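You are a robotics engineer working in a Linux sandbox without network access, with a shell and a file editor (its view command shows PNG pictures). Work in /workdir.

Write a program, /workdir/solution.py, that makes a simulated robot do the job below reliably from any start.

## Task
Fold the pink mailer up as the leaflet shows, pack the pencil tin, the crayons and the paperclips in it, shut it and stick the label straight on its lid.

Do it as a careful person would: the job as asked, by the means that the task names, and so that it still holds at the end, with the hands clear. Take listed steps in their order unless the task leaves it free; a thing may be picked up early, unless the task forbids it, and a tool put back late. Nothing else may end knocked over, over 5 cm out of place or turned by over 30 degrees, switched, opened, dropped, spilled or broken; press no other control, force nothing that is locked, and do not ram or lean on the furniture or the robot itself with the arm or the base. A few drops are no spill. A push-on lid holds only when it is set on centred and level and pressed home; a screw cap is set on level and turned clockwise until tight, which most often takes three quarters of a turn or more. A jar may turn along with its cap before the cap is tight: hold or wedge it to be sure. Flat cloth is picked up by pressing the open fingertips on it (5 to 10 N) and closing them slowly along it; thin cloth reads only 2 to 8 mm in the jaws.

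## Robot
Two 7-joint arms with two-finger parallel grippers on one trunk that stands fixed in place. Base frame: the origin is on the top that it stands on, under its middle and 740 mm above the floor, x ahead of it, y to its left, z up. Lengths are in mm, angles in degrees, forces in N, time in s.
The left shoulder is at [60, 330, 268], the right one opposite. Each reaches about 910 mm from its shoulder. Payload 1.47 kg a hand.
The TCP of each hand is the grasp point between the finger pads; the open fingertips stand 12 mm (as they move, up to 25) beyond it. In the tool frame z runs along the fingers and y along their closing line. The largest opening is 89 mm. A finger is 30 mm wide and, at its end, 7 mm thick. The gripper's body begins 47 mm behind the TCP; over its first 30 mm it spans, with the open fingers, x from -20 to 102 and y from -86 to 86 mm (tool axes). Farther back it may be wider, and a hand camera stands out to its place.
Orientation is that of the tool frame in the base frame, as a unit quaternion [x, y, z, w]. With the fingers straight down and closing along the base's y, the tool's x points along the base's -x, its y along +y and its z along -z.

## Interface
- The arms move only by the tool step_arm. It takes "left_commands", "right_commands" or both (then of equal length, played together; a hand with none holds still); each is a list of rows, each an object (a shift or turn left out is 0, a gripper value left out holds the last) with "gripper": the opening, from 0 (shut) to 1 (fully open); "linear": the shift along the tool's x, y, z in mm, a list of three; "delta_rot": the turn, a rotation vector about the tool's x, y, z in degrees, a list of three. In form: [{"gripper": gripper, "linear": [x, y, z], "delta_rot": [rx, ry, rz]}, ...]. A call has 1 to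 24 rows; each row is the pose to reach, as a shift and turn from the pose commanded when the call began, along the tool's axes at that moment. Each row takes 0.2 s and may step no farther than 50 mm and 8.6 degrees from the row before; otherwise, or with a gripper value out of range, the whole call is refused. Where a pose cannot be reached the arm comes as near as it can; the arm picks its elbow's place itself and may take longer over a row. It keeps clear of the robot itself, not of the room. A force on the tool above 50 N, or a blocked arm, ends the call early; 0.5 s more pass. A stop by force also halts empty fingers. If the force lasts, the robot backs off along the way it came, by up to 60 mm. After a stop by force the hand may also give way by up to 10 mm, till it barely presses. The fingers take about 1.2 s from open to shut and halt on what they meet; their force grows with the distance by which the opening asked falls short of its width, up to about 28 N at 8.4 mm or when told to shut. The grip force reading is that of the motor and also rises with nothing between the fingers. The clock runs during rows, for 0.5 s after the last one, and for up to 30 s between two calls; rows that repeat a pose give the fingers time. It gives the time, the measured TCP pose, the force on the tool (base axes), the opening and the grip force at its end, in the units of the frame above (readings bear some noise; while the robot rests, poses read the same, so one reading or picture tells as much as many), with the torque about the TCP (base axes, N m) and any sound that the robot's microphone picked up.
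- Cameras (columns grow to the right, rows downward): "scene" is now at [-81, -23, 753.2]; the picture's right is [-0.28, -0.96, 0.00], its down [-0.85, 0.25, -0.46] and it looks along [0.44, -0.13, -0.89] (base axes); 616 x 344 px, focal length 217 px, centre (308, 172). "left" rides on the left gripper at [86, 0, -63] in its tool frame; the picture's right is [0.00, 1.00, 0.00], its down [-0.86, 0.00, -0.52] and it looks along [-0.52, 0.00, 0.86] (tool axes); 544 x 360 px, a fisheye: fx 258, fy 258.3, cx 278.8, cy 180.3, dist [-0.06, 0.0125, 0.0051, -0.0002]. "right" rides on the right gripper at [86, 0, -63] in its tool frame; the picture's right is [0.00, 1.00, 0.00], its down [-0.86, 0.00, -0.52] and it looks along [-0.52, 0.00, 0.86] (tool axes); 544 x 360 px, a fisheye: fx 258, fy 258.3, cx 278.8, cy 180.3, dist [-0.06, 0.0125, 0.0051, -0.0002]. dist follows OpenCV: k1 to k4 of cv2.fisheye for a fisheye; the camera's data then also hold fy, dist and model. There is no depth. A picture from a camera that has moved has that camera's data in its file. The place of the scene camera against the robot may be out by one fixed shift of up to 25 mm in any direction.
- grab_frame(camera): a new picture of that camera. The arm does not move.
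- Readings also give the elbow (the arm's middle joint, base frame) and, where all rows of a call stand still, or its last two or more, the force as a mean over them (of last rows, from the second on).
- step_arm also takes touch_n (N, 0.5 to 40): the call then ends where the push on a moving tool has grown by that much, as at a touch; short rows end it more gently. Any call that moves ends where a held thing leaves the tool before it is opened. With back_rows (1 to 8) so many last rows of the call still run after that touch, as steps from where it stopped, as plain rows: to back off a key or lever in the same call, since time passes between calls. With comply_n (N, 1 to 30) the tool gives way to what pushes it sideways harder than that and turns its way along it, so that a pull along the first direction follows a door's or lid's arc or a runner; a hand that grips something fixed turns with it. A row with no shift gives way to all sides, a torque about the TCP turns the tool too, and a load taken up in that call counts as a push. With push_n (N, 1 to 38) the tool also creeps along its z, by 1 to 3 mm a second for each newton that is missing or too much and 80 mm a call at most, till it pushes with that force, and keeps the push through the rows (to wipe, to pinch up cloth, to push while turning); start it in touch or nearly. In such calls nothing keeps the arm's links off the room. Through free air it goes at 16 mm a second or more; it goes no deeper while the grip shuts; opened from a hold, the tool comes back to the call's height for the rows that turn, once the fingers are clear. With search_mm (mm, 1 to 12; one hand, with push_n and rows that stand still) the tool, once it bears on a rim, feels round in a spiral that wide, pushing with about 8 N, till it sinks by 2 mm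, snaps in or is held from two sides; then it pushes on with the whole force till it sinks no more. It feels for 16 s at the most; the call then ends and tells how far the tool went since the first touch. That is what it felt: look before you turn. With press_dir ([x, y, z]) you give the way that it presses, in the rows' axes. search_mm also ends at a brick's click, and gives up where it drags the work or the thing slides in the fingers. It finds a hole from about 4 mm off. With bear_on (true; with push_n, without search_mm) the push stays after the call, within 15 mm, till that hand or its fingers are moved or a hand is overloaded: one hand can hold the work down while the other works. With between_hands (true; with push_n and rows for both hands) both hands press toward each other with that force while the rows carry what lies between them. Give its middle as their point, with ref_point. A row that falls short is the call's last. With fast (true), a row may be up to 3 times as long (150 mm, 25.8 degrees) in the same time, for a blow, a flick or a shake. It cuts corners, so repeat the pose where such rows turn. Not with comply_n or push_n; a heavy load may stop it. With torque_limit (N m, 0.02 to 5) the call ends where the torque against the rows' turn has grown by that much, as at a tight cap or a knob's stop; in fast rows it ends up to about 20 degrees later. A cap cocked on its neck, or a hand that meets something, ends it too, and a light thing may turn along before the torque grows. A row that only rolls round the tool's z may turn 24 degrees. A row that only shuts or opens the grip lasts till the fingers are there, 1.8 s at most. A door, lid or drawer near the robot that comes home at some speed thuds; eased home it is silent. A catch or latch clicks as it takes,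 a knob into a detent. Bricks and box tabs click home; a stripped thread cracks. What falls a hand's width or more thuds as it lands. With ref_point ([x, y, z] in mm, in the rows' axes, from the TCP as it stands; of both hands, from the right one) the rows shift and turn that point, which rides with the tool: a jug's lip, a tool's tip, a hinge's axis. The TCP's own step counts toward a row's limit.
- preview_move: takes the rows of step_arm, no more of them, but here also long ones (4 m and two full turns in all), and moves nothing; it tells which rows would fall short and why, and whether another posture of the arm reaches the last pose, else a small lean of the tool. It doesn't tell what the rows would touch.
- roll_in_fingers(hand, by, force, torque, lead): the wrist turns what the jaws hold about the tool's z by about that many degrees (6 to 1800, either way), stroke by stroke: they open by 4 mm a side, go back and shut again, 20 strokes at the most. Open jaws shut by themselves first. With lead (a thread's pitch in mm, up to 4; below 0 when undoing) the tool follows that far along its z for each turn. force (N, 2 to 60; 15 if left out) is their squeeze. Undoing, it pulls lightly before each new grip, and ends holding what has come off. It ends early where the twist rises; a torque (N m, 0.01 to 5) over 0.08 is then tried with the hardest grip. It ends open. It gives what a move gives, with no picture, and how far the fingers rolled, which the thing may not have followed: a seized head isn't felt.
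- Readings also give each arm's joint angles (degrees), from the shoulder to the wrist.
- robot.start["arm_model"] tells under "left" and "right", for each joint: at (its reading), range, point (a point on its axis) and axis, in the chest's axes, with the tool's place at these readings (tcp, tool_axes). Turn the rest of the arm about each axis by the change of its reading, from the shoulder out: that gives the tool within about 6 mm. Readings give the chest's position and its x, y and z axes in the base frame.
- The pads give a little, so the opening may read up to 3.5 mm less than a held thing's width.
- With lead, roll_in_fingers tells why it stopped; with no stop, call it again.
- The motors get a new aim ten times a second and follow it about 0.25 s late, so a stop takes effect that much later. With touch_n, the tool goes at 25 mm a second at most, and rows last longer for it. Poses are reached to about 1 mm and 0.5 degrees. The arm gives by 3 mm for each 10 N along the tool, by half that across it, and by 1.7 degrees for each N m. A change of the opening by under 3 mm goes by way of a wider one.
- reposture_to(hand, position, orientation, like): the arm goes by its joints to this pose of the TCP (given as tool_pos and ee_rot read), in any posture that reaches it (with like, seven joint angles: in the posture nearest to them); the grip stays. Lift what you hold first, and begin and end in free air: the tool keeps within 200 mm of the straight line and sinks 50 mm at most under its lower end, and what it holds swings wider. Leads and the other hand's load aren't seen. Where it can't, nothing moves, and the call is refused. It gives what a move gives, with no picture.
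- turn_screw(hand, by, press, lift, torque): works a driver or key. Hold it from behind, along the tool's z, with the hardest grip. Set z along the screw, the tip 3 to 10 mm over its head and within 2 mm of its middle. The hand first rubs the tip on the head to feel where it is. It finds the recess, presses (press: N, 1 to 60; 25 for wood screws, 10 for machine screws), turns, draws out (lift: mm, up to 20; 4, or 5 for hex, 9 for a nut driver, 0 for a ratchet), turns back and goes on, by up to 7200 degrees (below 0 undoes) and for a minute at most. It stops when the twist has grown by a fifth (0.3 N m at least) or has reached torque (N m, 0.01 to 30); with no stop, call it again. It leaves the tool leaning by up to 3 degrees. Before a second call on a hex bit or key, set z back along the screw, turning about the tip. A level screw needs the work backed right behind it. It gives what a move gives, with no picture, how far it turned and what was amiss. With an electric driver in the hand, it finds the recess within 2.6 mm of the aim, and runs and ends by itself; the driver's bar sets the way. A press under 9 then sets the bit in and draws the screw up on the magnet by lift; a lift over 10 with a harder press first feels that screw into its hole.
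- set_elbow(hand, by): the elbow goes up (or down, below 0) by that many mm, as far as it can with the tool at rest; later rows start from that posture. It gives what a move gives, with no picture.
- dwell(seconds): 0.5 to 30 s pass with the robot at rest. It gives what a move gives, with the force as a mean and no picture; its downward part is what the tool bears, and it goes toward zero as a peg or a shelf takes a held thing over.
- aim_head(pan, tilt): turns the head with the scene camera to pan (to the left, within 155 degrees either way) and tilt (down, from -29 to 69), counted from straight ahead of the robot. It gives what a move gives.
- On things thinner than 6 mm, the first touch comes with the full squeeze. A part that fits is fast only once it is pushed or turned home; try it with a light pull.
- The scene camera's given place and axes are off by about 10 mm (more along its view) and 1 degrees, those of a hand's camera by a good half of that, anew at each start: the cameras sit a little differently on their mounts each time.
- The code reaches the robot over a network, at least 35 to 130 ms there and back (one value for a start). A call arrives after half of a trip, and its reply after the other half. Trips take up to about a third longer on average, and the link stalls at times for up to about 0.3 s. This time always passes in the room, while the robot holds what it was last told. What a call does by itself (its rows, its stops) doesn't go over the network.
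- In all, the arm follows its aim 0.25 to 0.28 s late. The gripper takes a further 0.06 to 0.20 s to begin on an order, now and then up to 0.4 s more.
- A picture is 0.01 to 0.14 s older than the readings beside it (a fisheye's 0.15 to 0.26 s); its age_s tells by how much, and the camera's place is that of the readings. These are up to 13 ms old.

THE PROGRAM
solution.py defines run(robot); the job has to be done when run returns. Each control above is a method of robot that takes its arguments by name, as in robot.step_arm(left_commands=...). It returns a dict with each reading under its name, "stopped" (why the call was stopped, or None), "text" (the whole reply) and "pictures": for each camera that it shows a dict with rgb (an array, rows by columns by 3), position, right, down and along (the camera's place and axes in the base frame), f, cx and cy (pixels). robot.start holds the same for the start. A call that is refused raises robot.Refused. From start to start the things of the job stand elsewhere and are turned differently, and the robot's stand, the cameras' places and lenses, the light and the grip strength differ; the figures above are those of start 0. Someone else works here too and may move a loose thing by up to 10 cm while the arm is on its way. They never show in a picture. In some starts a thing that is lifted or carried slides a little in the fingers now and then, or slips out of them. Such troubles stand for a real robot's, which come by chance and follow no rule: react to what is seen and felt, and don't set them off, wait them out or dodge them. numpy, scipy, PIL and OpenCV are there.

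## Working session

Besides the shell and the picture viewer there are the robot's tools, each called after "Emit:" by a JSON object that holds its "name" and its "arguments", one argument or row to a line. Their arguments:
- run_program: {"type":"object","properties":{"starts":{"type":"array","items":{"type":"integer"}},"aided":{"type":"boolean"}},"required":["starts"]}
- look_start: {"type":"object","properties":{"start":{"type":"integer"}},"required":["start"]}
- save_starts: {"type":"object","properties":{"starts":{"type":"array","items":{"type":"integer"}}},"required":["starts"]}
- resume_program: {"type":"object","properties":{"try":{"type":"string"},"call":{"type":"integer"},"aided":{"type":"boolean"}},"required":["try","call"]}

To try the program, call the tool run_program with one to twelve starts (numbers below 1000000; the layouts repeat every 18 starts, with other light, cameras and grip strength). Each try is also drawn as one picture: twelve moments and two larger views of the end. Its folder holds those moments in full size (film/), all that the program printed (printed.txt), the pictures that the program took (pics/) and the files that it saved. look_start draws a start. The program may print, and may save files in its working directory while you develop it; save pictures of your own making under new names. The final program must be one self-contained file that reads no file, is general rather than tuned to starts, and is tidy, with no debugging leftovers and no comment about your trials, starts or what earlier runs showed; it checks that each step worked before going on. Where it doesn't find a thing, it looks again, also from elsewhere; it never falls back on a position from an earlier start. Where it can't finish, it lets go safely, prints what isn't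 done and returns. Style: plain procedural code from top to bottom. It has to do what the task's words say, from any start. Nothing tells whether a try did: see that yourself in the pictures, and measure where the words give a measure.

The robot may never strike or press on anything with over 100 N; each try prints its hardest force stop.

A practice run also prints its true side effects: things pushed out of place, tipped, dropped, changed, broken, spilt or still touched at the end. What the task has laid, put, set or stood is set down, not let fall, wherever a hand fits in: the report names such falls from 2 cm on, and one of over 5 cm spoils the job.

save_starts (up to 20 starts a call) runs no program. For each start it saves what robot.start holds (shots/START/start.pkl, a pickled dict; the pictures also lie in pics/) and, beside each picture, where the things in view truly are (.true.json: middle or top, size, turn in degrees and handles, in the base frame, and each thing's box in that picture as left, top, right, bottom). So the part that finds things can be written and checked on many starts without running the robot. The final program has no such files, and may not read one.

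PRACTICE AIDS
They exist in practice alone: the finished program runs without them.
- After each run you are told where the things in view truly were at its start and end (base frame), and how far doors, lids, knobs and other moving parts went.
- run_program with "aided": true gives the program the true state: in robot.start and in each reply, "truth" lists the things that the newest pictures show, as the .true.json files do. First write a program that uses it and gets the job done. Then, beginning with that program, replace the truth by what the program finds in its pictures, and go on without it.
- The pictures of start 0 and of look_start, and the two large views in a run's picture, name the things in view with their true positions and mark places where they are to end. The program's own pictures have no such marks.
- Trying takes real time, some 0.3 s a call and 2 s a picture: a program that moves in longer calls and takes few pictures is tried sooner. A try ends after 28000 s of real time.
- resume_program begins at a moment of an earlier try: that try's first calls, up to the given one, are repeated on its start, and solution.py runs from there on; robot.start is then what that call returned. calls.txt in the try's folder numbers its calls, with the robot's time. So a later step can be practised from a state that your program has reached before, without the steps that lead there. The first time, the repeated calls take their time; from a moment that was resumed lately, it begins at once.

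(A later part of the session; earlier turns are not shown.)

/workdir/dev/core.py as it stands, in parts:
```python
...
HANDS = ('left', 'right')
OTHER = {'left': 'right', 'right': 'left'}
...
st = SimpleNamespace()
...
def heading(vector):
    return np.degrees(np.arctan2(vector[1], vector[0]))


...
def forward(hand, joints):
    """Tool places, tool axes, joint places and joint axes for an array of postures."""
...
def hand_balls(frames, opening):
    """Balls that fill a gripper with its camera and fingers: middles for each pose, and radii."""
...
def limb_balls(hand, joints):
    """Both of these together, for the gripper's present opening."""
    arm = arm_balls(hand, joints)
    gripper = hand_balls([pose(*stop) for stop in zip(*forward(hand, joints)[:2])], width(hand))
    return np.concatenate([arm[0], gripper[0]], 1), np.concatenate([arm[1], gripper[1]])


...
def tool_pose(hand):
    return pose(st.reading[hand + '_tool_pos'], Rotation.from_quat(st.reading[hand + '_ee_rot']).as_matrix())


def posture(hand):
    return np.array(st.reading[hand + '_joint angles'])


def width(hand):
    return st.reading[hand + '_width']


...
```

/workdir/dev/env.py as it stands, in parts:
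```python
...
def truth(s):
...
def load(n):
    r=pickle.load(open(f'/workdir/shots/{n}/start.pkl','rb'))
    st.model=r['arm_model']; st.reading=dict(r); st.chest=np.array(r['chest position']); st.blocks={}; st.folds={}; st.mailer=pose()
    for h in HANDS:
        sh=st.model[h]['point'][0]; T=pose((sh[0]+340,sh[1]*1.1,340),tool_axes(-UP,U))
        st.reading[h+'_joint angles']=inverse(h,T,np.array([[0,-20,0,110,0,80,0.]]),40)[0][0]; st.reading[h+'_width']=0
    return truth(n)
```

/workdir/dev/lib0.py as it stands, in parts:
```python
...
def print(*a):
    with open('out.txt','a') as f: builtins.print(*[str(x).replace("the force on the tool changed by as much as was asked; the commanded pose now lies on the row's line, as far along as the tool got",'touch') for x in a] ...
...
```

```bash
cd /workdir && cat dev/lg.py dev/ed.py dev/fake.py dev/env.py; grep -n "plan_grasp\|EXTRA\|spot\|Stopped" runs/062_start53/out.txt | cut -c1-260 | head -40
```

```text
"""python dev/lg.py run_dir from to : calls with tip positions in the mailer frame"""
import sys,pickle,numpy as np
sys.path.insert(0,'/workdir'); import solution as S
from scipy.spatial.transform import Rotation as R
d='/workdir/runs/'+sys.argv[1]; L=pickle.load(open(d+'/log.pkl','rb')); EV,ST=pickle.load(open(d+'/ev.pkl','rb'))
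a,b=int(sys.argv[2]),int(sys.argv[3]); J=len(sys.argv)>4; last={}
for n,name,kw,r in L:
    tr={S.SH[t['name'].replace('pink mailer ','')]:t['now'] for t in r.get('truth',[]) if t['name'].replace('pink mailer ','') in S.SH}
    ch=' '.join(f'{k}{v:.0f}' for k,v in tr.items() if abs(v-last.get(k,0))>1.5); last.update({k:v for k,v in tr.items() if abs(v-last.get(k,0))>1.5})
    if not a<=n<=b or name=='grab_frame': continue
    M=[e for e in EV if e['n']<=n][-1]['mailer']; out=''
    hs=[h for h in S.HANDS if h+'_commands' in kw or kw.get('hand')==h]
    for h in hs:
        T=S.pose(r[h+'_tool_pos'],R.from_quat(r[h+'_ee_rot']).as_matrix()); w=r[h+'_width']; tip=S.carry(np.linalg.inv(M)@T,(0,0,S.tip_reach(min(w,89))))
        F=M[:3,:3].T@r.get(h+'_mean force',r[h+'_contact_force'])
        out+=f"{h[0].upper()} tip{tip.round(1).tolist()} w{w:.0f} F{F.round(1).tolist()}".replace(', ',',')+(' '+str(np.round(r[h+'_joint angles']).astype(int).tolist()).replace(', ',',') if J else '')
    print(n,name[:4],f"{r['time']:.0f}",out,' '.join(k for k in kw if k.endswith('_n')),ch,(r.get('stopped') or '')[:40],r.get('heard',''))
def rep(f,a,b,n=1):
    p=f'/workdir/dev/{f}.py'; s=open(p).read()
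    assert s.count(a)>=1, ('missing',a)
    assert n!=1 or s.count(a)==1, ('many',a)
    open(p,'w').write(s.replace(a,b))
def func(f,name,new):
    import re
    p=f'/workdir/dev/{f}.py'; s=open(p).read()
    m=re.search(r'^def '+name+r'\(.*?(?=^\S|\Z)',s[:].replace('def '+name+'(','def '+name+'(',1),re.S|re.M)
    i=s.index('def '+name+'('); m=re.search(r'\n\n\n',s[i:]); j=i+m.start() if m else len(s)-1
    open(p,'w').write(s[:i]+new.strip('\n')+s[j:] if new.strip() else s[:i]+s[j+3:])
import sys,pickle,numpy as np,os,time
sys.path.insert(0,'/workdir/dev'); from env import truth,S
os.makedirs(f'/tmp/fk{os.getpid()}',exist_ok=True); os.chdir(f'/tmp/fk{os.getpid()}')
from scipy.spatial.transform import Rotation
st=S.st; OUT=[]
def where():
    f=sys._getframe(2); n=[]
    while f and len(n)<2:
        if f.f_code.co_name not in('f','move','shift','travel','reposture','overbend','<genexpr>','let_up','grip','step_arm','reposture_to','tv','ob'): n.append(f.f_code.co_name+':'+str(f.f_lineno))
        f=f.f_back
    return n[0] if n[0].split(':')[0] not in('hold_down','see_mailer','park','reach_flap','take_front_wall') else n[0].split(':')[0]+'<'+n[1]
class Fake:
    class Refused(Exception): pass
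    def __init__(s,n):
        s.start=pickle.load(open(f'/workdir/shots/{n}/start.pkl','rb')); s.r={k:v for k,v in s.start.items() if k not in('pictures','arm_model')}; s.low={}
    def put(s,h,T,q):
        d=T[:3,3]-s.r[h+'_tool_pos']; s.r=dict(s.r)
        if np.linalg.norm(d)>.01: s.r[h+'_contact_force']=(-14*d/np.linalg.norm(d)*('peel' not in where())).tolist()
        q,miss=S.inverse(h,T,np.array([q]),10)
        s.r[h+'_tool_pos']=T[:3,3].tolist(); s.r[h+'_ee_rot']=Rotation.from_matrix(T[:3,:3]).as_quat().tolist(); s.r[h+'_joint angles']=q[0].round(1).tolist()
        st.reading=s.r; b=S.limb_balls(h,q); w=where()
        for k,g in (('miss',25-5*miss[0]),('arm',S.room(b,[(S.pose((0,0,9000)),0,0)],S.OTHER[h])[0]),('robot',S.room((b[0][:,2:],b[1][2:]),S.robot_blocks())[0]),('feeder',S.room(b,[st.blocks['label']])[0] if 'label' in st.blocks and 'peel' not in w else 99)):
            if g<s.low.get((k,w,h[0]),12): s.low[k,w,h[0]]=round(g)
    def reposture_to(s,hand,position,orientation,like):
        for q in np.linspace(s.r[hand+'_joint angles'],like,7)[1:-1]:
            p,a=S.forward(hand,q[None])[:2]; s.put(hand,S.pose(p[0],a[0]),q)
            mb=S.mailer_blocks()
            if mb:
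                g=S.room(S.limb_balls(hand,q[None]),mb)[0]; k=('box',(lambda:where())(),hand[0])
                if g<s.low.get(k,8): s.low[k]=round(g)
        s.put(hand,S.pose(position,Rotation.from_quat(orientation).as_matrix()),like); s.r['time']+=2.5; return s.r
    def step_arm(s,**kw):
        s.r['heard']='click'*('push_n' in kw)
        for h in S.HANDS:
            if h+'_commands' in kw:
                T0=S.pose(s.r[h+'_tool_pos'],Rotation.from_quat(s.r[h+'_ee_rot']).as_matrix()); last=None
                for c in kw[h+'_commands']:
                    s.r[h+'_width']=max(48 if (lambda:where())().startswith(('take:',)) or s.r[h+'_width']==48 and c['gripper']==0 else 3,c['gripper']*89); s.r['time']+=.2
                    if c!=last: s.put(h,T0@S.pose(c['linear'],S.spin(c['delta_rot'])),s.r[h+'_joint angles'])
                    last=c
                if 'push_n' in kw: s.r[h+'_contact_force']=[0,0,kw['push_n']]
        s.r['time']+=.6
        return s.r
    def dwell(s,seconds): s.r['time']+=seconds; return s.r
    def aim_head(s,**k): return s.r
_tv=S.travel
def tv(hand,path,load=20.):
    q,m=S.rate_postures(hand,path,load/500)
    if m[0]<18 or (q[0,5]<0 and abs(q[0,4])>90): OUT.append(f"{(lambda:where())()}{hand[0].upper()}={m[0]:.0f}{'f'*int(q[0,5]<0)}")
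    if os.environ.get('V') and os.environ['V'] in (lambda:where())(): OUT.append(f"\n{n}  {hand[0]} {path[0][0][:3,3].round()} cam{S.heading(path[0][0][:,0]):.0f} lean{np.degrees(np.arccos(-path[0][0][2,2])):.0f} {q[0].round()} m{m[0]:.0f}".replace('.','').replace('  ',' '))
    return _tv(hand,path,load)
S.travel=tv; S.D=lambda t:OUT.append(t) if t.startswith(('choose','plan_p')) else None; S.look=lambda *c:[]; S.FIT+= [1]
S.fit_outline=lambda v,m,g,*a:(S.FIT.append(1),(np.array(g),1))[1]
def spot(name,views,calibrate=False):
    if name in PEND:
        PEND[name][0]-=1
        if not PEND[name][0]: T[name]['centre']=PEND.pop(name)[1]; st.blocks[name]=0
    t=T['pink mailer' if name=='mailer' else name]; F=S.flat_pose(*t['centre'][:2],t['yaw'])
    if name=='mailer': st.mailer=F; return True
    if name in st.places and name not in st.blocks: F=st.mailer
    c=np.vstack(sum(S.FEEDER.values(),[]) if name=='label' else S.cuboid(*S.GOODS[name][1])); st.places[name]=F; st.blocks[name]=F@S.pose((c.max(0)+c.min(0))/2),np.ptp(c,axis=0)/2,0
    return True
_w=S.plan_grasp; PEND={}
def wic(name,*a):
    r=_w(name,*a)
    if r[4]: PEND[name]=[2,(r[3]@np.linalg.inv(r[1]))[:3,3]]; OUT.append(f'ASIDE{name[:3]}{r[0][0]}{PEND[name][1][:2].round()}')
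    return r
S.plan_grasp=wic
S.spot=spot; _ob=S.overbend; CN=[0]
def ob(*a):
    _ob(*a); f=sys._getframe(1); return np.array([0,-f.f_locals.get('end',1),0.])
S.overbend=ob; _th=S.tip_height; S.tip_height=lambda h:min(_th(h),75)
if __name__=='__main__':
    for n in map(int,sys.argv[1:]):
        T=truth(n); OUT.clear(); e={8:378,16:378,15:640}.get(n,426); S.find_table=lambda v:np.array([[1,0,-e],[-1,0,-250.]])
        for k,d in (('pencil tin',(250,-650)),('crayons',(60,-620)),('paperclips',(350,-520))):
            if k not in T: T[k]=dict(centre=d,yaw=0); OUT.append('?'+k)
        open('out.txt','w'); r=Fake(n); so=sys.stdout; sys.stdout=open('/dev/null','w'); S.run(r); sys.stdout=so; print(n,' '.join(OUT),'|',' '.join(f'{k[0]}@{k[1]}{k[2].upper()}={v}' for k,v in r.low.items()),'|',' '.join(l.strip() for l in open('out.txt') if 'EXTRA' not in l and 'is folded' not in l)[-200:],flush=True)
import sys,pickle,json,glob,numpy as np
sys.path.insert(0,'/workdir')
import solution as S
from solution import *
def truth(s):
    T={}
    for f in glob.glob(f'/workdir/runs/014_start{s}/*.pkl'):
        try:
            d=pickle.load(open(f,'rb'))
            for t in (d[2].values() if isinstance(d[2],dict) else d[2]): T[t['name']]=t
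        except Exception as e: pass
    for f in glob.glob(f'/workdir/shots/{s}/pics/*.true.json'):
        for t in json.load(open(f))['things']: T[t['name']]=t
    return T
def load(n):
    r=pickle.load(open(f'/workdir/shots/{n}/start.pkl','rb'))
    st.model=r['arm_model']; st.reading=dict(r); st.chest=np.array(r['chest position']); st.blocks={}; st.folds={}; st.mailer=pose()
    for h in HANDS:
        sh=st.model[h]['point'][0]; T=pose((sh[0]+340,sh[1]*1.1,340),tool_axes(-UP,U))
        st.reading[h+'_joint angles']=inverse(h,T,np.array([[0,-20,0,110,0,80,0.]]),40)[0][0]; st.reading[h+'_width']=0
    return truth(n)
1:#9 14s spot maile ok q0.93 d(-2,-1,-0.0)  
2:#29 49s spot maile ok q0.95 d(-1,-0,-0.0)  
3:#29 49s spot crayo ok q0.88 e(1,-2,1) d(-1,-0,-0.0)  
4:#29 49s spot paper ok q0.92 e(1,-0,-1) d(-1,-0,-0.0)  
5:#29 49s spot penci ok q0.94 e(-1,1,1) d(-1,-0,-0.0)  
6:#29 49s spot label ok q0.62 e(0,-1,1) d(-1,-0,-0.0)  
8:#37 71s spot maile ok q0.96 d(-1,-0,-0.1)  R[-2.7,1.8,30.0]
44:  #256 EXTRA {'heard': 'click, click'}
49:  #295 EXTRA {'heard': 'click, click'}
52:#312 596s plan_grasp crayo left lean20 66 d(-2,0,-0.3)  
53:  #317 EXTRA {'left hand out of reach, approached as far as the arm can': 'row 4 (row 4: the arm would meet the other arm; short by 16.0 mm and 0.0 degrees)'}
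54:#320 610s spot crayo ok q0.71 e(-0,-1,0) d(-2,-0,-0.3)  
55:  #321 EXTRA {'left hand out of reach, approached as far as the arm can': 'row 1 (row 1: the arm would meet the other arm; short by 20.0 mm and 0.0 degrees)'}
56:  #323 EXTRA {'left hand out of reach, approached as far as the arm can': 'row 1 (row 1: the arm would meet the other arm; short by 18.0 mm and 0.0 degrees)'}
57:#325 614s spot crayo ok q0.90 e(0,2,-0) d(-2,-0,-0.3)  
58:#325 614s plan_grasp crayo left lean20 66 d(-2,-0,-0.3)  
59:  #327 EXTRA {'left hand out of reach, approached as far as the arm can': 'row 5 (row 5: the arm would meet the other arm; short by 41.0 mm and 0.0 degrees)'}
60:#330 624s spot crayo ok q0.73 e(-0,-0,0) d(-2,-0,-0.3)  
61:  #331 EXTRA {'left hand out of reach, approached as far as the arm can': 'row 1 (row 1: the arm would meet the other arm; short by 14.0 mm and 0.0 degrees)'}
62:  #333 EXTRA {'left hand out of reach, approached as far as the arm can': 'row 1 (row 1: the arm would meet the other arm; short by 16.0 mm and 0.0 degrees)'}
63:#335 628s spot crayo ok q0.93 e(-0,2,-1) d(-2,-0,-0.3)  
64:#335 628s plan_grasp crayo left lean20 66 d(-2,-0,-0.3)  
65:  #337 EXTRA {'left hand out of reach, approached as far as the arm can': 'row 4 (row 4: the arm would meet the other arm; short by 6.0 mm and 0.0 degrees)'}
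66:#340 636s spot crayo ok q0.72 e(-0,-1,0) d(-2,-0,-0.3)  
67:  #341 EXTRA {'left hand out of reach, approached as far as the arm can': 'row 1 (row 1: the arm would meet the other arm; short by 25.0 mm and 0.0 degrees)'}
68:  #343 EXTRA {'left hand out of reach, approached as far as the arm can': 'row 1 (row 1: the arm would meet the other arm; short by 20.0 mm and 0.0 degrees)'}
69:#345 640s spot crayo ok q0.97 e(-0,2,-1) d(-2,-0,-0.3)  
70:#345 640s plan_grasp crayo left lean20 66 d(-2,-0,-0.3)  
71:  #347 EXTRA {'left hand out of reach, approached as far as the arm can': 'row 4 (row 4: the arm would meet the other arm; short by 6.0 mm and 0.0 degrees)'}
72:#350 650s spot crayo ok q0.71 e(-0,-0,0) d(-2,-0,-0.3)  
73:  #351 EXTRA {'left hand out of reach, approached as far as the arm can': 'row 1 (row 1: the arm would meet the other arm; short by 18.0 mm and 0.0 degrees)'}
74:  #353 EXTRA {'left hand out of reach, approached as far as the arm can': 'row 1 (row 1: the arm would meet the other arm; short by 23.0 mm and 0.0 degrees)'}
75:#355 654s spot crayo ok q0.92 e(-0,2,-1) d(-2,-0,-0.3)  
76:#355 654s plan_grasp crayo left lean20 66 d(-2,-0,-0.3)  
77:  #357 EXTRA {'left hand out of reach, approached as far as the arm can': 'row 4 (row 4: the arm would meet the other arm; short by 7.0 mm and 0.0 degrees)'}
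78:#360 663s spot crayo ok q0.70 e(-0,-0,0) d(-2,-0,-0.3)  
79:  #361 EXTRA {'left hand out of reach, approached as far as the arm can': 'row 1 (row 1: the arm would meet the other arm; short by 21.0 mm and 0.0 degrees)'}
80:  #363 EXTRA {'left hand out of reach, approached as far as the arm can': 'row 1 (row 1: the arm would meet the other arm; short by 21.0 mm and 0.0 degrees)'}
81:#365 667s spot crayo ok q0.89 e(-0,2,-0) d(-2,-0,-0.3)  
82:#365 667s plan_grasp crayo left lean20 66 d(-2,-0,-0.3)  
```

```bash
cd /workdir && cat > dev/berth.py <<'E'
import sys,glob,pickle,numpy as np
sys.path.insert(0,'/workdir/dev'); from env import *
load(0); np.set_printoptions(precision=0,suppress=True,linewidth=200)
rows=[]
for f in sorted(glob.glob('/workdir/runs/06*/log.pkl')):
    for n,name,kw,r in pickle.load(open(f,'rb')):
        for h in HANDS:
            for k,v in r.items():
                if k.startswith(h+' hand out of reach') and 'meet' in v:
                    st.reading=r; q=posture(h)[None]; o=OTHER[h]
                    pl,ax,pts,dirs=forward(h,q); T=tool_pose(h)
                    po,ao,pto,do=forward(o,posture(o)[None])
                    rows.append((f.split('/')[3][4:],n,h[0],v.split('would meet')[1][:14],T[:3,3],pts[0,6],pts[0,4],posture(o)[:3],width(h)))
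seen=set()
for r in rows:
    k=(r[0],tuple(np.round(r[4]/8)))
    if k in seen: continue
    seen.add(k); print(*r)
E
python dev/berth.py; ls runs/062_start53/ runs/062_start53/film | head -60 | tr '\n' ' '
```

```text
start13 283 l  the robot's b [ 116. -221.   56.] [ 183. -200.  188.] [ 180. -128.  288.] [ -6. -27.  -0.] 80.0
start13 294 l  the robot's b [ 116. -220.   56.] [ 182. -199.  188.] [ 178. -128.  289.] [ -6. -27.  -0.] 79.8
start4 247 l  the other arm [ 173. -126.  234.] [ 166. -134.  383.] [148. -64. 483.] [ -6. -27.  -0.] 79.8
start4 250 l  the other arm [ 128. -130.  280.] [ 130. -150.  428.] [121. -89. 535.] [ -6. -27.  -0.] 79.8
start4 257 l  the other arm [  90. -125.  145.] [  96. -155.  292.] [  94. -100.  402.] [ -6. -27.  -0.] 65.8
start4 306 l  the other arm [  85. -113.  138.] [  80. -144.  285.] [ 78. -90. 396.] [ -6. -27.  -0.] 50.1
start42 306 l  the other arm [  93. -161.  138.] [  81. -133.  284.] [105. -46. 369.] [ -6. -27.  -0.] 80.4
start42 316 l  the other arm [  87. -160.  136.] [  74. -131.  283.] [ 99. -45. 368.] [ -6. -27.  -0.] 80.4
start42 347 l  the other arm [  82. -160.  137.] [  93. -131.  283.] [ 87. -39. 365.] [ -6. -27.  -0.] 80.4
start42 361 l  the other arm [  76. -160.  130.] [  86. -131.  276.] [ 81. -39. 357.] [ -6. -27.  -0.] 80.4
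start45 364 l  the robot's b [ 202. -342.   35.] [ 199. -338.  184.] [ 197. -259.  279.] [ -6. -27.  -0.] 66.4
start53 317 l  the other arm [  82. -174.  136.] [ 109. -130.  277.] [ 95. -34. 353.] [ -5. -27.  -0.] 66.2
start53 327 l  the other arm [  66. -171.  137.] [  93. -127.  277.] [ 82. -30. 353.] [ -5. -27.  -0.] 66.2
start53 331 l  the other arm [  60. -173.  128.] [  87. -130.  269.] [ 77. -33. 344.] [ -5. -27.  -0.] 66.2
start53 333 l  the other arm [  60. -173.  128.] [  87. -130.  269.] [ 77. -33. 344.] [ -5. -27.  -0.] 66.2
start53 337 l  the other arm [  69. -172.  137.] [  97. -129.  278.] [ 85. -32. 354.] [ -5. -27.  -0.] 66.2
start53 387 l  the other arm [  67. -172.  137.] [  95. -128.  277.] [ 85. -32. 353.] [ -5. -27.  -0.] 66.2
runs/062_start53/: calls.txt ev.pkl film film.png log.pkl look009.pkl look012.pkl look015.pkl look018.pkl look022.pkl look025.pkl look028.pkl look037.pkl look085.pkl look096.pkl look116.pkl look131.pkl look155.pkl look177.pkl look208.pkl look240.pkl look280.pkl look312.pkl look320.pkl look325.pkl look330.pkl look335.pkl look340.pkl look345.pkl look350.pkl look355.pkl look360.pkl look365.pkl look370.pkl look375.pkl look380.pkl look385.pkl look390.pkl look395.pkl out.txt pics printed.txt solution.py  runs/062_start53/film: 00_0s.png 01_36s.png 02_89s.png 03_128s.png 04_182s.png 05_251s.png 06_349s.png 07_468s.png 08_571s.png 09_624s.png 10_677s.png 11_715s.png 
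```

```bash
cd /workdir && cat > dev/berth.py <<'E'
import sys,glob,pickle,numpy as np
sys.path.insert(0,'/workdir/dev'); from env import *
load(0); np.set_printoptions(precision=0,suppress=True,linewidth=200)
seen=set(); ok=[]
for f in sorted(glob.glob('/workdir/runs/06*/log.pkl')):
    for n,name,kw,r in pickle.load(open(f,'rb')):
        for h in HANDS:
            if h+'_commands' not in kw: continue
            v=[v for k,v in r.items() if k.startswith(h+' hand out of reach') and 'meet' in v]
            st.reading=r; T=tool_pose(h)
            b,rad=hand_balls([T],width(h)); b=b[0]
            out=[]
            for c in ((60,-280,268),(60,-330,40)):
                g=np.linalg.norm(b-c,axis=1)-rad-84; i=np.argmin(g); out+=[round(g[i]),i,b[i]]
            k=(f,tuple(np.round(T[:3,3]/8)))
            if k in seen: continue
            seen.add(k)
            if v: print(f.split('/')[3][4:],n,v[0].split('would meet')[1][:14],T[:3,3],'cam%.0f'%heading(T[:,0]),*out)
            elif min(out[0],out[3])<25: ok.append((f.split('/')[3][4:],n,'OK',T[:3,3],'cam%.0f'%heading(T[:,0]),*out))
for o in ok: print(*o)
E
python dev/berth.py
```

```text
start4 247  the other arm [ 173. -126.  234.] cam-136 -3 1 [ 104. -192.  307.] 192 14 [ 198. -162.  224.]
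start4 250  the other arm [ 128. -130.  280.] cam-104 -2 1 [ 108. -227.  347.] 217 7 [  84. -126.  272.]
start4 257  the other arm [  90. -125.  145.] cam-78 -11 1 [ 112. -227.  205.] 92 1 [ 112. -227.  205.]
start42 306  the other arm [  93. -161.  138.] cam113 6 0 [  83. -138.  255.] 77 15 [  57. -187.  131.]
start42 316  the other arm [  87. -160.  136.] cam113 7 0 [  77. -137.  254.] 77 15 [  51. -185.  130.]
start42 347  the other arm [  82. -160.  137.] cam69 9 0 [  91. -137.  254.] 88 8 [ 119. -184.  130.]
start42 361  the other arm [  76. -160.  130.] cam70 8 0 [  84. -137.  247.] 83 8 [ 113. -184.  124.]
start45 364  the robot's b [ 202. -342.   35.] cam119 51 0 [ 199. -338.  155.] 6 11 [ 162. -363.   61.]
start53 317  the other arm [  82. -174.  136.] cam80 11 0 [ 104. -139.  249.] 76 8 [ 113. -193.  123.]
start53 327  the other arm [  66. -171.  137.] cam79 10 0 [  88. -136.  250.] 74 8 [  97. -190.  124.]
start53 331  the other arm [  60. -173.  128.] cam79 8 0 [  82. -138.  241.] 66 8 [  91. -193.  115.]
start53 337  the other arm [  69. -172.  137.] cam79 9 0 [  91. -138.  250.] 74 8 [ 100. -192.  124.]
start53 387  the other arm [  67. -172.  137.] cam79 9 0 [  90. -137.  249.] 73 8 [  98. -191.  123.]
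start13 282 OK [ 117. -220.   58.] cam18 32 0 [ 171. -203.  164.] -3 8 [ 120. -265.   54.]
start13 284 OK [ 116. -221.   56.] cam18 32 0 [ 169. -204.  162.] -5 8 [ 121. -269.   55.]
start13 304 OK [ 117. -220.   57.] cam18 33 0 [ 171. -203.  163.] -3 8 [ 120. -264.   54.]
start13 345 OK [ 151. -209.  258.] cam18 7 8 [ 157. -257.  258.] 156 8 [ 157. -257.  258.]
start4 255 OK [  89. -124.  137.] cam-78 -6 1 [ 112. -226.  197.] 87 1 [ 112. -226.  197.]
start4 304 OK [  85. -113.  138.] cam-99 -13 1 [  69. -216.  197.] 85 1 [  69. -216.  197.]
start3 265 OK [ 145. -214.   57.] cam114 31 0 [ 122. -163.  163.] 14 15 [ 117. -240.   50.]
start3 266 OK [ 151. -226.   32.] cam115 42 0 [ 127. -175.  137.] 4 11 [ 104. -234.   55.]
start3 319 OK [  36. -145.  135.] cam20 12 0 [  72. -131.  248.] 79 8 [  37. -183.  126.]
start8 347 OK [  -6. -456.   33.] cam-74 131 0 [   9. -510.  139.] 18 15 [  25. -434.   25.]
start42 253 OK [ 179. -176.  138.] cam-93 4 0 [ 177. -201.  255.] 91 1 [ 173. -281.  197.]
start45 359 OK [ 200. -343.  138.] cam119 2 1 [ 155. -262.  214.] 44 14 [ 165. -354.  125.]
start45 363 OK [ 201. -340.   58.] cam119 37 0 [ 199. -336.  178.] 11 12 [ 163. -353.   62.]
start45 376 OK [ 202. -345.   27.] cam-61 63 0 [ 204. -348.  147.] 7 4 [ 163. -368.   53.]
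start48 307 OK [  22. -198.   34.] cam139 55 0 [ -21. -161.  139.] 16 15 [   2. -238.   30.]
start49 329 OK [ 173. -237.  136.] cam-5 6 0 [ 198. -239.  254.] 50 8 [ 159. -272.  126.]
start49 333 OK [ 155. -236.   59.] cam-5 19 0 [ 180. -238.  177.] 8 8 [ 142. -271.   49.]
start49 334 OK [ 149. -236.   28.] cam-5 35 0 [ 174. -238.  145.] 0 6 [ 139. -274.   34.]
start49 335 OK [ 149. -236.   28.] cam-5 35 0 [ 174. -238.  145.] 4 4 [ 150. -273.   51.]
start49 346 OK [ 208. -207.  136.] cam175 7 0 [ 183. -204.  253.] 91 14 [ 200. -242.  122.]
start49 353 OK [ 220. -207.  137.] cam175 13 1 [ 115. -198.  196.] 103 1 [ 115. -198.  196.]
start53 332 OK [  60. -173.  128.] cam79 8 0 [  83. -138.  241.] 66 8 [  91. -193.  115.]
start7 333 OK [  66. -188.   30.] cam57 41 0 [  88. -155.  144.] 24 8 [  97. -220.   25.]
```

View /workdir/runs/062_start53/film/09_624s.png

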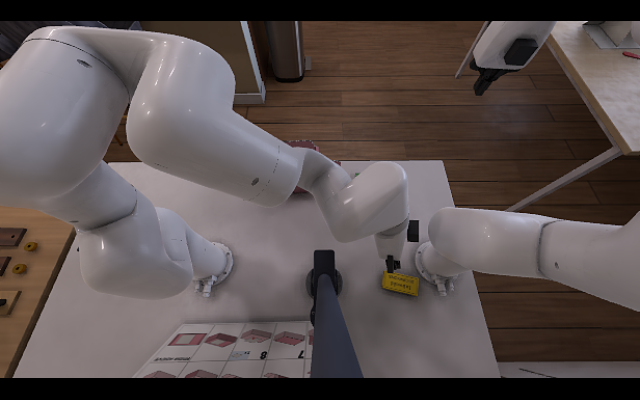

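```bash
cd /workdir && grep -n "leant" runs/06*/out.txt | cut -c1-200; python dev/lg.py 062_start49 56 78 j | cut -c1-170; ls runs/062_start49/film
```

```text
runs/060_start13/out.txt:12:  #49 EXTRA {'the left wrist leant on something, up to 10 N': ''}
runs/062_start45/out.txt:54:  #304 EXTRA {'the left wrist leant on something, up to 7 N': ''}
runs/062_start45/out.txt:55:  #305 EXTRA {'left hand out of reach, approached as far as the arm can': "row 1 (row 1: the arm can't take that pose from this posture; short by 0.0 mm and 3.0 degrees)", 
runs/062_start49/out.txt:15:  #74 EXTRA {'the left wrist leant on something, up to 17 N': ''}
runs/062_start52/out.txt:45:  #259 EXTRA {'the right wrist leant on something, up to 12 N': ''}
runs/062_start52/out.txt:46:  #260 EXTRA {'the right wrist leant on something, up to 56 N': '', 'hardest press of base, trunk or arm so far': '54 N'}
runs/062_start52/out.txt:48:  #261 EXTRA {'the right wrist leant on something, up to 69 N': '', 'hardest press of base, trunk or arm so far': '66 N'}
runs/062_start52/out.txt:50:  #262 EXTRA {'the right wrist leant on something, up to 50 N': '', 'hardest press of base, trunk or arm so far': '66 N'}
runs/062_start52/out.txt:52:  #263 EXTRA {'the right wrist leant on something, up to 54 N': '', 'hardest press of base, trunk or arm so far': '66 N'}
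runs/062_start52/out.txt:54:  #264 EXTRA {'the right wrist leant on something, up to 46 N': '', 'hardest press of base, trunk or arm so far': '66 N'}
runs/062_start52/out.txt:56:  #265 EXTRA {'the right wrist leant on something, up to 15 N': '', 'hardest press of base, trunk or arm so far': '66 N'}
runs/062_start52/out.txt:84:  #289 EXTRA {'the right wrist leant on something, up to 4 N': '', 'hardest press of base, trunk or arm so far': '66 N'}
runs/062_start52/out.txt:88:  #291 EXTRA {'the right wrist leant on something, up to 4 N': '', 'hardest press of base, trunk or arm so far': '66 N'}
runs/062_start52/out.txt:90:  #292 EXTRA {'the right wrist leant on something, up to 5 N': '', 'hardest press of base, trunk or arm so far': '66 N'}
runs/062_start52/out.txt:98:  #299 EXTRA {'the left wrist leant on something, up to 9 N': '', 'hardest press of base, trunk or arm so far': '66 N'}
56 step 99 R tip[15.6,47.1,9.5] w0 F[-3.8,0.8,22.3] [80,36,-20,107,-120,-19,-63] push_n comply_n   
57 step 101 L tip[203.2,-69.6,328.4] w89 F[0.0,-0.4,-0.0] [-6,-27,0,124,0,83,0]    
58 repo 104 L tip[29.8,-108.8,113.7] w89 F[0.4,-0.4,0.1] [32,-9,-9,144,-1,49,99]    
59 dwel 105     
62 step 107 L tip[29.9,-109.1,9.2] w89 F[-1.1,1.0,-0.9] [18,8,4,148,0,29,98]    
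63 step 108 L tip[29.5,-105.8,6.2] w89 F[0.2,-0.1,0.4] [12,8,10,148,-2,28,100]    
64 step 110 L tip[29.6,-103.0,5.3] w89 F[-0.6,-1.4,0.7] [12,8,10,149,-2,28,99]    
65 step 111 L tip[30.3,-99.9,4.6] w89 F[-0.3,-0.2,0.6] [7,7,16,150,-3,27,100]    
66 step 112 L tip[29.9,-98.9,4.8] w89 F[0.2,-0.1,-0.0] [7,7,16,150,-3,27,100]    
67 step 114 L tip[29.8,-98.8,3.9] w89 F[-0.0,-0.2,-0.2] [7,7,16,150,-3,27,101]    
68 step 115 L tip[29.9,-98.4,3.4] w89 F[0.5,-0.4,1.0] [7,7,16,150,-3,27,101]    
69 step 116 L tip[30.2,-97.6,3.2] w89 F[-0.6,-0.7,2.2] [7,7,16,150,-3,27,100]    
70 step 118 L tip[30.1,-94.5,3.2] w89 F[-0.4,-2.5,4.2] [-6,7,28,151,-6,26,103]    
71 step 120 L tip[29.9,-93.1,4.5] w89 F[0.8,-10.5,-0.3] [-16,8,37,152,-9,26,105]    
72 step 125 L tip[30.6,-72.1,53.7] w89 F[2.7,-9.7,5.0] [-92,17,112,154,-26,38,118]  F43  
73 step 126 L tip[30.8,-102.1,37.7] w89 F[0.1,-0.6,0.9] [-57,8,79,148,-12,35,107]  F20  
74 step 133 L tip[30.4,-63.2,47.5] w3 F[-0.8,0.6,4.4] [47,-13,-24,159,-9,33,106]  F89  
75 step 134 R tip[8.6,48.6,16.1] w0 F[-0.8,0.3,-0.4] [86,36,-28,108,-119,-23,-62]    
76 step 135 R tip[9.0,47.9,42.1] w0 F[-0.4,0.2,0.7] [98,38,-43,108,-113,-30,-64]    
77 step 137 R tip[-81.0,47.8,130.7] w0 F[-0.2,0.3,0.3] [121,16,-64,122,-137,-31,-48]    
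78 repo 138 R tip[-80.6,49.0,350.2] w0 F[0.0,0.7,0.5] [134,14,-79,88,-156,-64,-22]    
00_0s.png
01_47s.png
02_90s.png
03_140s.png
04_219s.png
05_316s.png
06_491s.png
07_575s.png
08_643s.png
09_742s.png
10_837s.png
11_947s.png
```

```bash
cd /workdir && cat dev/mont.py; python - <<'E'
import sys; sys.path.insert(0,'dev')
from env import *
T=truth(13)
for k,t in T.items():
    if not k.startswith('pink mailer '): print(k,np.round(t['centre']),t.get('yaw'),t.get('size'))
E
sed -n 8,18p runs/062_start49/out.txt | cut -c1-150; python dev/lg.py 060_start13 46 50 j | cut -c1-170; python dev/mont.py 2 1 runs/062_start49/film/02_90s.png runs/062_start49/film/03_140s.png
```

```text
import sys,cv2,numpy as np
# mont.py cols scale files...
cols=int(sys.argv[1]); sc=float(sys.argv[2]); ims=[]
for f in sys.argv[3:]:
    im=cv2.imread(f); im=cv2.resize(im,None,fx=sc,fy=sc,interpolation=cv2.INTER_AREA if sc<1 else cv2.INTER_CUBIC)
    cv2.putText(im,f[-34:-4],(3,12),0,0.4,(0,255,255),1); ims.append(im)
H=max(i.shape[0] for i in ims); W=max(i.shape[1] for i in ims)
out=np.zeros((H*((len(ims)+cols-1)//cols),W*cols,3),np.uint8)
for k,i in enumerate(ims): out[k//cols*H:k//cols*H+i.shape[0],k%cols*W:k%cols*W+i.shape[1]]=i
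cv2.imwrite('/workdir/pics/a.png',out)
pink mailer [278. 188.   2.] 75.0 [216.0, 128.0, 3.0]
pencil tin [  94. -230.    8.] 175.0 [125.0, 50.0, 16.0]
crayons [ 279. -212.    9.] 172.0 [95.0, 48.0, 17.0]
paperclips [ 333. -126.    8.] -100.0 [75.0, 48.0, 16.0]
label [ 48. 537.  75.] 59.0 [100.0, 100.0, 0.0]
#29 47s plan_grasp paper left lean12 66 ASIDE265,-310 d(0,1,0.1)  
#35 66s spot paper ok q0.98 e(0,-0,0) d(0,1,0.2)  
#45 82s spot paper ok q0.90 e(-0,-2,-0) d(1,1,0.3)  
#52 90s spot maile ok q0.95 d(1,1,0.0)  
#61 105s spot maile ok q0.97 d(1,1,0.4)  R[-2.5,0.5,30.6]
#71 120s feel_edge left bite7 z1.4 d(1,1,0.4)  L[0.8,-10.5,-0.3] R[-2.6,0.7,30.6]
#73 126s prise left ok d(2,1,0.4) F20 R[-1.5,1.9,29.9]
  #74 EXTRA {'the left wrist leant on something, up to 17 N': ''}
#77 137s raise_front_wall 1 d(2,2,0.3) F89 L[-0.6,1.2,5.2]
#84 151s move_to_workplace 1 d(2,-1,-0.0)  L[-0.2,0.9,3.6]
#89 164s overbend left d(3,43,-0.0) z62 tilt71 F20 B71 L[5.1,-2.3,-1.2] R[-2.5,2.1,23.1]
46 step 87 L tip[30.2,-93.9,6.3] w89 F[0.4,-12.0,-0.2] [-22,7,43,152,-10,26,106]  F2  
47 step 92 L tip[30.4,-71.9,54.6] w89 F[1.8,-10.4,5.0] [-92,19,111,155,-29,39,120]  F44  
48 step 93 L tip[29.8,-101.3,38.5] w89 F[0.0,0.0,-0.3] [-62,8,83,149,-12,35,107]  F20  
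49 step 100 L tip[29.6,-64.1,47.7] w3 F[0.3,-0.4,5.1] [55,-14,-33,159,-13,34,109]  F89  
50 step 101 R tip[9.1,47.0,15.7] w0 F[-1.0,1.2,0.2] [86,36,-27,107,-121,-22,-60]    
```

View /workdir/pics/a.png

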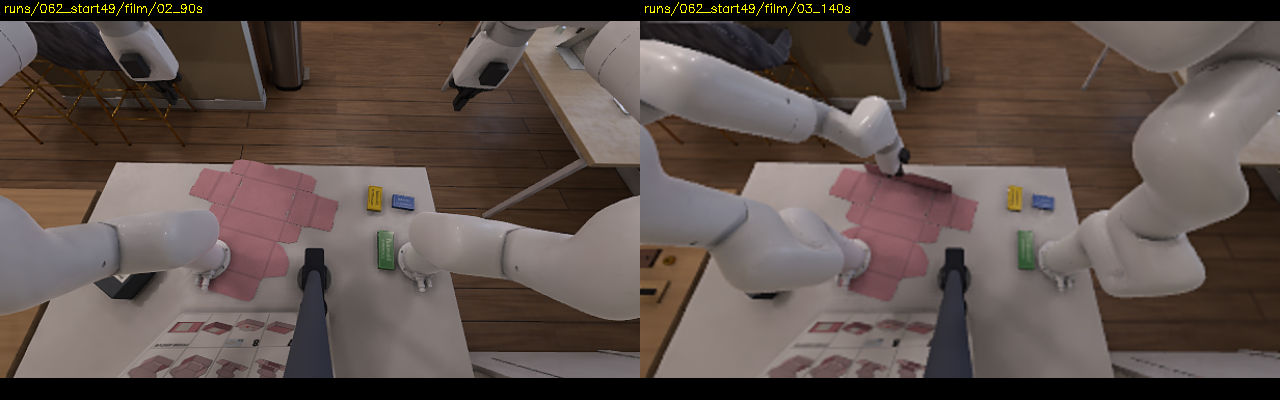

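```bash
cd /workdir && cat > /tmp/g.py <<'E'
import sys,glob,pickle,numpy as np
sys.path.insert(0,'/workdir/dev'); from env import *
load(0); np.set_printoptions(precision=0,suppress=True,linewidth=200)
for f in sorted(glob.glob('/workdir/runs/062*/log.pkl')):
    EV=pickle.load(open(f.replace('log.pkl','ev.pkl'),'rb'))[0]; low={}
    for n,name,kw,r in pickle.load(open(f,'rb')):
        if 'left_width' not in r: continue
        st.reading=r
        (a,ra),(b,rb)=(limb_balls(h,posture(h)[None]) for h in HANDS)
        g=np.linalg.norm(a[0][:,None]-b[0],axis=2)-ra[:,None]-rb
        i,j=np.unravel_index(g.argmin(),g.shape)
        tag=([e['tag'] for e in EV if e['n']>=n]+['end'])[0].split()[0]
        if g.min()<low.get(tag,(25,))[0]: low[tag]=(round(g.min()),n,int(i),int(j),round(posture('left')[5]),round(posture('right')[5]))
    print(f.split('/')[3][9:],low)
E
python /tmp/g.py
```

```text
14 {'prise': (21, 49, 11, 12, -35, 35)}
37 {'prise': (22, 70, 11, 12, -2, 34)}
38 {'prise': (22, 46, 11, 12, 26, 47)}
41 {'prise': (18, 68, 11, 12, 19, 59), 'overbend': (-5, 76, 8, 5, 21, 55)}
42 {'prise': (21, 46, 19, 18, 35, 18)}
45 {'prise': (16, 101, 19, 18, 55, -18), 'overbend': (8, 109, 5, 8, 56, 26)}
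46 {'prise': (21, 70, 19, 18, 35, 25), 'raise_front_wall': (24, 74, 18, 18, 34, 25)}
48 {'prise': (20, 48, 19, 18, 34, 20)}
49 {'prise': (21, 72, 19, 18, 38, -19), 'raise_front_wall': (25, 74, 8, 6, 33, -19)}
52 {'prise': (20, 69, 11, 12, 14, 35)}
53 {'prise': (20, 47, 19, 18, 34, 19)}
7 {'prise': (19, 68, 19, 18, 35, 19)}
```

```bash
cd /workdir && for s in 37 38 7; do n=$(grep "lower_lid" runs/062_start$s/out.txt | head -1 | sed -E 's/#([0-9]+).*/\1/'); echo start $s; python dev/lg.py 062_start$s $((n-13)) $((n)) | cut -c1-140; done
```

```text
start 37
431 step 780 L tip[19.9,25.8,176.2] w48 F[0.4,0.0,2.5]  T106  
432 step 781 L tip[19.1,11.0,164.8] w47 F[1.0,-0.2,2.8]  T109 L18  
433 step 783 L tip[19.9,-2.1,153.0] w50 F[-0.5,0.1,5.3]  L28  
434 step 784 L tip[20.0,-14.2,138.7] w51 F[0.1,-0.6,4.6]  L38  
435 step 786 L tip[20.6,-22.8,122.7] w54 F[0.4,-1.2,3.7]  T107 L49  
436 step 787 L tip[21.2,-24.6,112.2] w57 F[-0.1,0.3,3.6]  L54  
437 step 788 L tip[20.7,-26.1,105.3] w62 F[4.9,2.2,10.6]  L57  
438 step 789 L tip[19.4,-26.9,100.8] w71 F[2.6,-1.3,16.0]  T103  
439 step 791 L tip[19.9,-34.4,86.4] w80 F[0.0,0.9,1.7]  T84 L70  
440 step 792 R tip[-102.2,-31.6,90.2] w0 F[-0.3,-0.0,0.1]    
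441 step 793 R tip[-182.2,-34.0,118.7] w0 F[-0.2,0.3,0.3]  B91  
442 step 795 L tip[18.2,-45.2,89.0] w82 F[0.6,3.2,7.3]  L85 T62  
443 step 796 L tip[20.2,-47.9,113.0] w80 F[1.8,0.2,1.6]  L66  
444 step 797 L tip[21.6,-48.4,144.4] w80 F[-0.1,0.3,0.5]  L47  
start 38
379 step 715 L tip[19.3,11.0,165.7] w51 F[0.6,0.3,2.2]  L17  
380 step 715 L tip[19.6,10.4,166.2] w49 F[0.2,-0.2,2.5]   stopped in row 2 (left hand): the held t 
381 step 717 L tip[19.9,-1.7,152.0] w49 F[-0.5,-0.2,3.9]  T112 L28  
382 step 718 L tip[19.4,-12.4,138.0] w49 F[0.5,0.6,3.6]  L38  
383 step 719 L tip[19.8,-19.6,122.5] w54 F[0.7,-1.0,3.8]  L47  
384 step 721 L tip[19.2,-23.4,112.3] w58 F[0.6,-1.2,2.5]  T110 L53  
385 step 722 L tip[20.4,-23.2,101.3] w58 F[1.1,-1.0,4.1]  T113 L59  
386 step 723 L tip[19.8,-22.8,91.8] w62 F[-0.4,-2.0,3.0]  L66  
387 step 725 L tip[19.1,-32.8,87.4] w80 F[0.0,-0.2,2.8]  T100 L69 F84  
388 step 726 R tip[-101.3,-30.6,91.4] w0 F[0.5,0.1,0.4]    
389 step 727 R tip[-181.3,-29.7,121.0] w0 F[0.7,0.8,0.2]  B91  
390 step 729 L tip[18.9,-46.3,86.3] w80 F[-0.5,-0.5,1.6]  L89 T91  
391 step 730 L tip[20.1,-45.5,110.4] w80 F[0.5,-0.5,-0.2]  L76 T98  
392 step 731 L tip[19.8,-46.0,145.2] w80 F[0.0,-0.6,0.4]    
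start 7
430 step 773 R tip[-19.7,25.8,176.7] w48 F[-0.7,0.2,1.2]  T105 L9  
431 step 774 R tip[-19.8,11.1,164.5] w48 F[-0.6,0.3,4.4]  T111 L18  
432 step 776 R tip[-19.3,-2.1,152.1] w49 F[0.2,0.1,3.4]  L28  
433 step 777 R tip[-19.0,-13.4,139.2] w49 F[0.5,0.2,5.4]  L38  
434 step 778 R tip[-19.3,-21.6,123.6] w54 F[-1.4,-0.9,2.6]  L47  
435 step 780 R tip[-19.1,-24.2,113.1] w55 F[-0.9,-0.8,4.0]  L54  
436 step 781 R tip[-19.4,-26.0,103.2] w58 F[1.0,-2.9,4.1]  L59  
437 step 782 R tip[-19.3,-23.7,91.5] w59 F[0.2,-0.6,4.4]  T114 L66  
438 step 784 R tip[-19.4,-34.6,88.0] w80 F[-0.4,0.4,2.8]  T104 L69  
439 step 785 L tip[102.4,-28.7,88.2] w0 F[0.1,-0.2,-0.3]    
440 step 786 L tip[183.3,-28.9,118.0] w0 F[0.8,-0.4,-0.5]  B91  
441 step 788 R tip[-19.6,-47.6,87.6] w80 F[-0.4,0.2,2.4]  L88 T92  
442 step 789 R tip[-20.3,-47.5,111.1] w80 F[-0.1,-0.1,0.3]    
443 step 790 R tip[-19.7,-48.0,146.7] w80 F[0.1,-0.0,0.3]    
```

```bash
cd /workdir && grep -h "STOP" runs/062*/out.txt | sed -E 's/#[0-9]+//; s/[0-9.]+/N/g' | sort | uniq -c | sort -rn | cut -c1-200; python dev/lg.py 062_start52 253 266 j | cut -c1-170; python - <<'E'
import pickle
L=pickle.load(open('/workdir/runs/062_start52/log.pkl','rb'))
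for n,name,kw,r in L:
    if n in (260,261): print(r['stopped'])
E
```

```text
     20    STOP stopped in row N (right hand): the held thing left the tool; the commanded pose is now the measured one
      9    STOP stopped in row N (left hand): the held thing left the tool; the commanded pose is now the measured one
      5    STOP stopped in row N (right hand): the arm was blocked; the commanded pose is now the measured one
      1    STOP stopped (right hand): the held thing left the tool; the commanded pose is now the measured one
253 step 482 R tip[-79.9,-13.4,62.3] w63 F[-0.6,-0.2,1.0] [86,-26,-76,153,-14,38,22]  -i84 -t20 -o90 -fe90  
254 step 484 R tip[-82.7,-11.9,36.2] w56 F[-0.4,-0.5,1.1] [86,-13,-67,155,-23,32,36]  -i114 -t18  
255 step 485 R tip[-89.3,-12.9,23.5] w42 F[-1.4,-0.3,2.0] [88,-10,-70,156,-19,28,32]  -i131  
256 step 487 R tip[-98.1,-13.5,15.2] w26 F[1.0,0.2,4.2] [90,-8,-73,157,-17,26,29]  -t32 -be90  
257 step 488 R tip[-104.2,-12.0,12.8] w14 F[0.7,-0.5,0.7] [89,-8,-73,158,-18,26,29]  -i125 -t50  
258 step 489 R tip[-105.4,-12.4,12.6] w9 F[-1.3,-0.4,0.7] [90,-7,-74,157,-17,26,29]  -i123 -t57  
259 step 491 R tip[-103.8,-13.4,10.3] w13 F[2.4,0.5,1.6] [92,-6,-76,157,-14,25,26]  -t54  
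260 step 492 R tip[-101.4,-17.6,10.1] w13 F[11.2,6.1,6.4] [94,-5,-78,157,-10,24,24] push_n -t57 stopped in row 3 (right hand): the arm w 
261 step 493 R tip[-95.9,-20.2,10.5] w10 F[3.4,0.6,1.0] [98,-3,-79,156,-6,24,22] push_n -i121 -t58 stopped in row 1 (right hand): the arm w 
262 step 494 R tip[-92.8,-21.7,10.8] w10 F[2.9,-0.0,-0.1] [98,-3,-80,156,-4,23,21] push_n  stopped in row 1 (right hand): the arm w 
263 step 495 R tip[-90.2,-25.3,11.9] w13 F[12.2,6.0,4.3] [100,-1,-81,156,-1,23,20] push_n  stopped in row 3 (right hand): the arm w 
264 step 496 R tip[-86.2,-27.1,12.9] w11 F[11.0,4.1,-3.0] [102,-1,-81,155,2,23,18] push_n  stopped in row 1 (right hand): the arm w 
265 step 501 R tip[-83.4,-12.7,56.5] w60 F[0.1,-0.1,0.8] [86,-18,-70,152,-16,39,28]  -t37 -i90 -o83  
266 step 503 R tip[-82.5,-13.0,67.6] w62 F[-0.2,0.1,0.4] [84,-26,-74,153,-14,40,22]  -i80 -t34 -o71  
stopped in row 3 (right hand): the arm was blocked; the commanded pose is now the measured one
stopped in row 1 (right hand): the arm was blocked; the commanded pose is now the measured one
```

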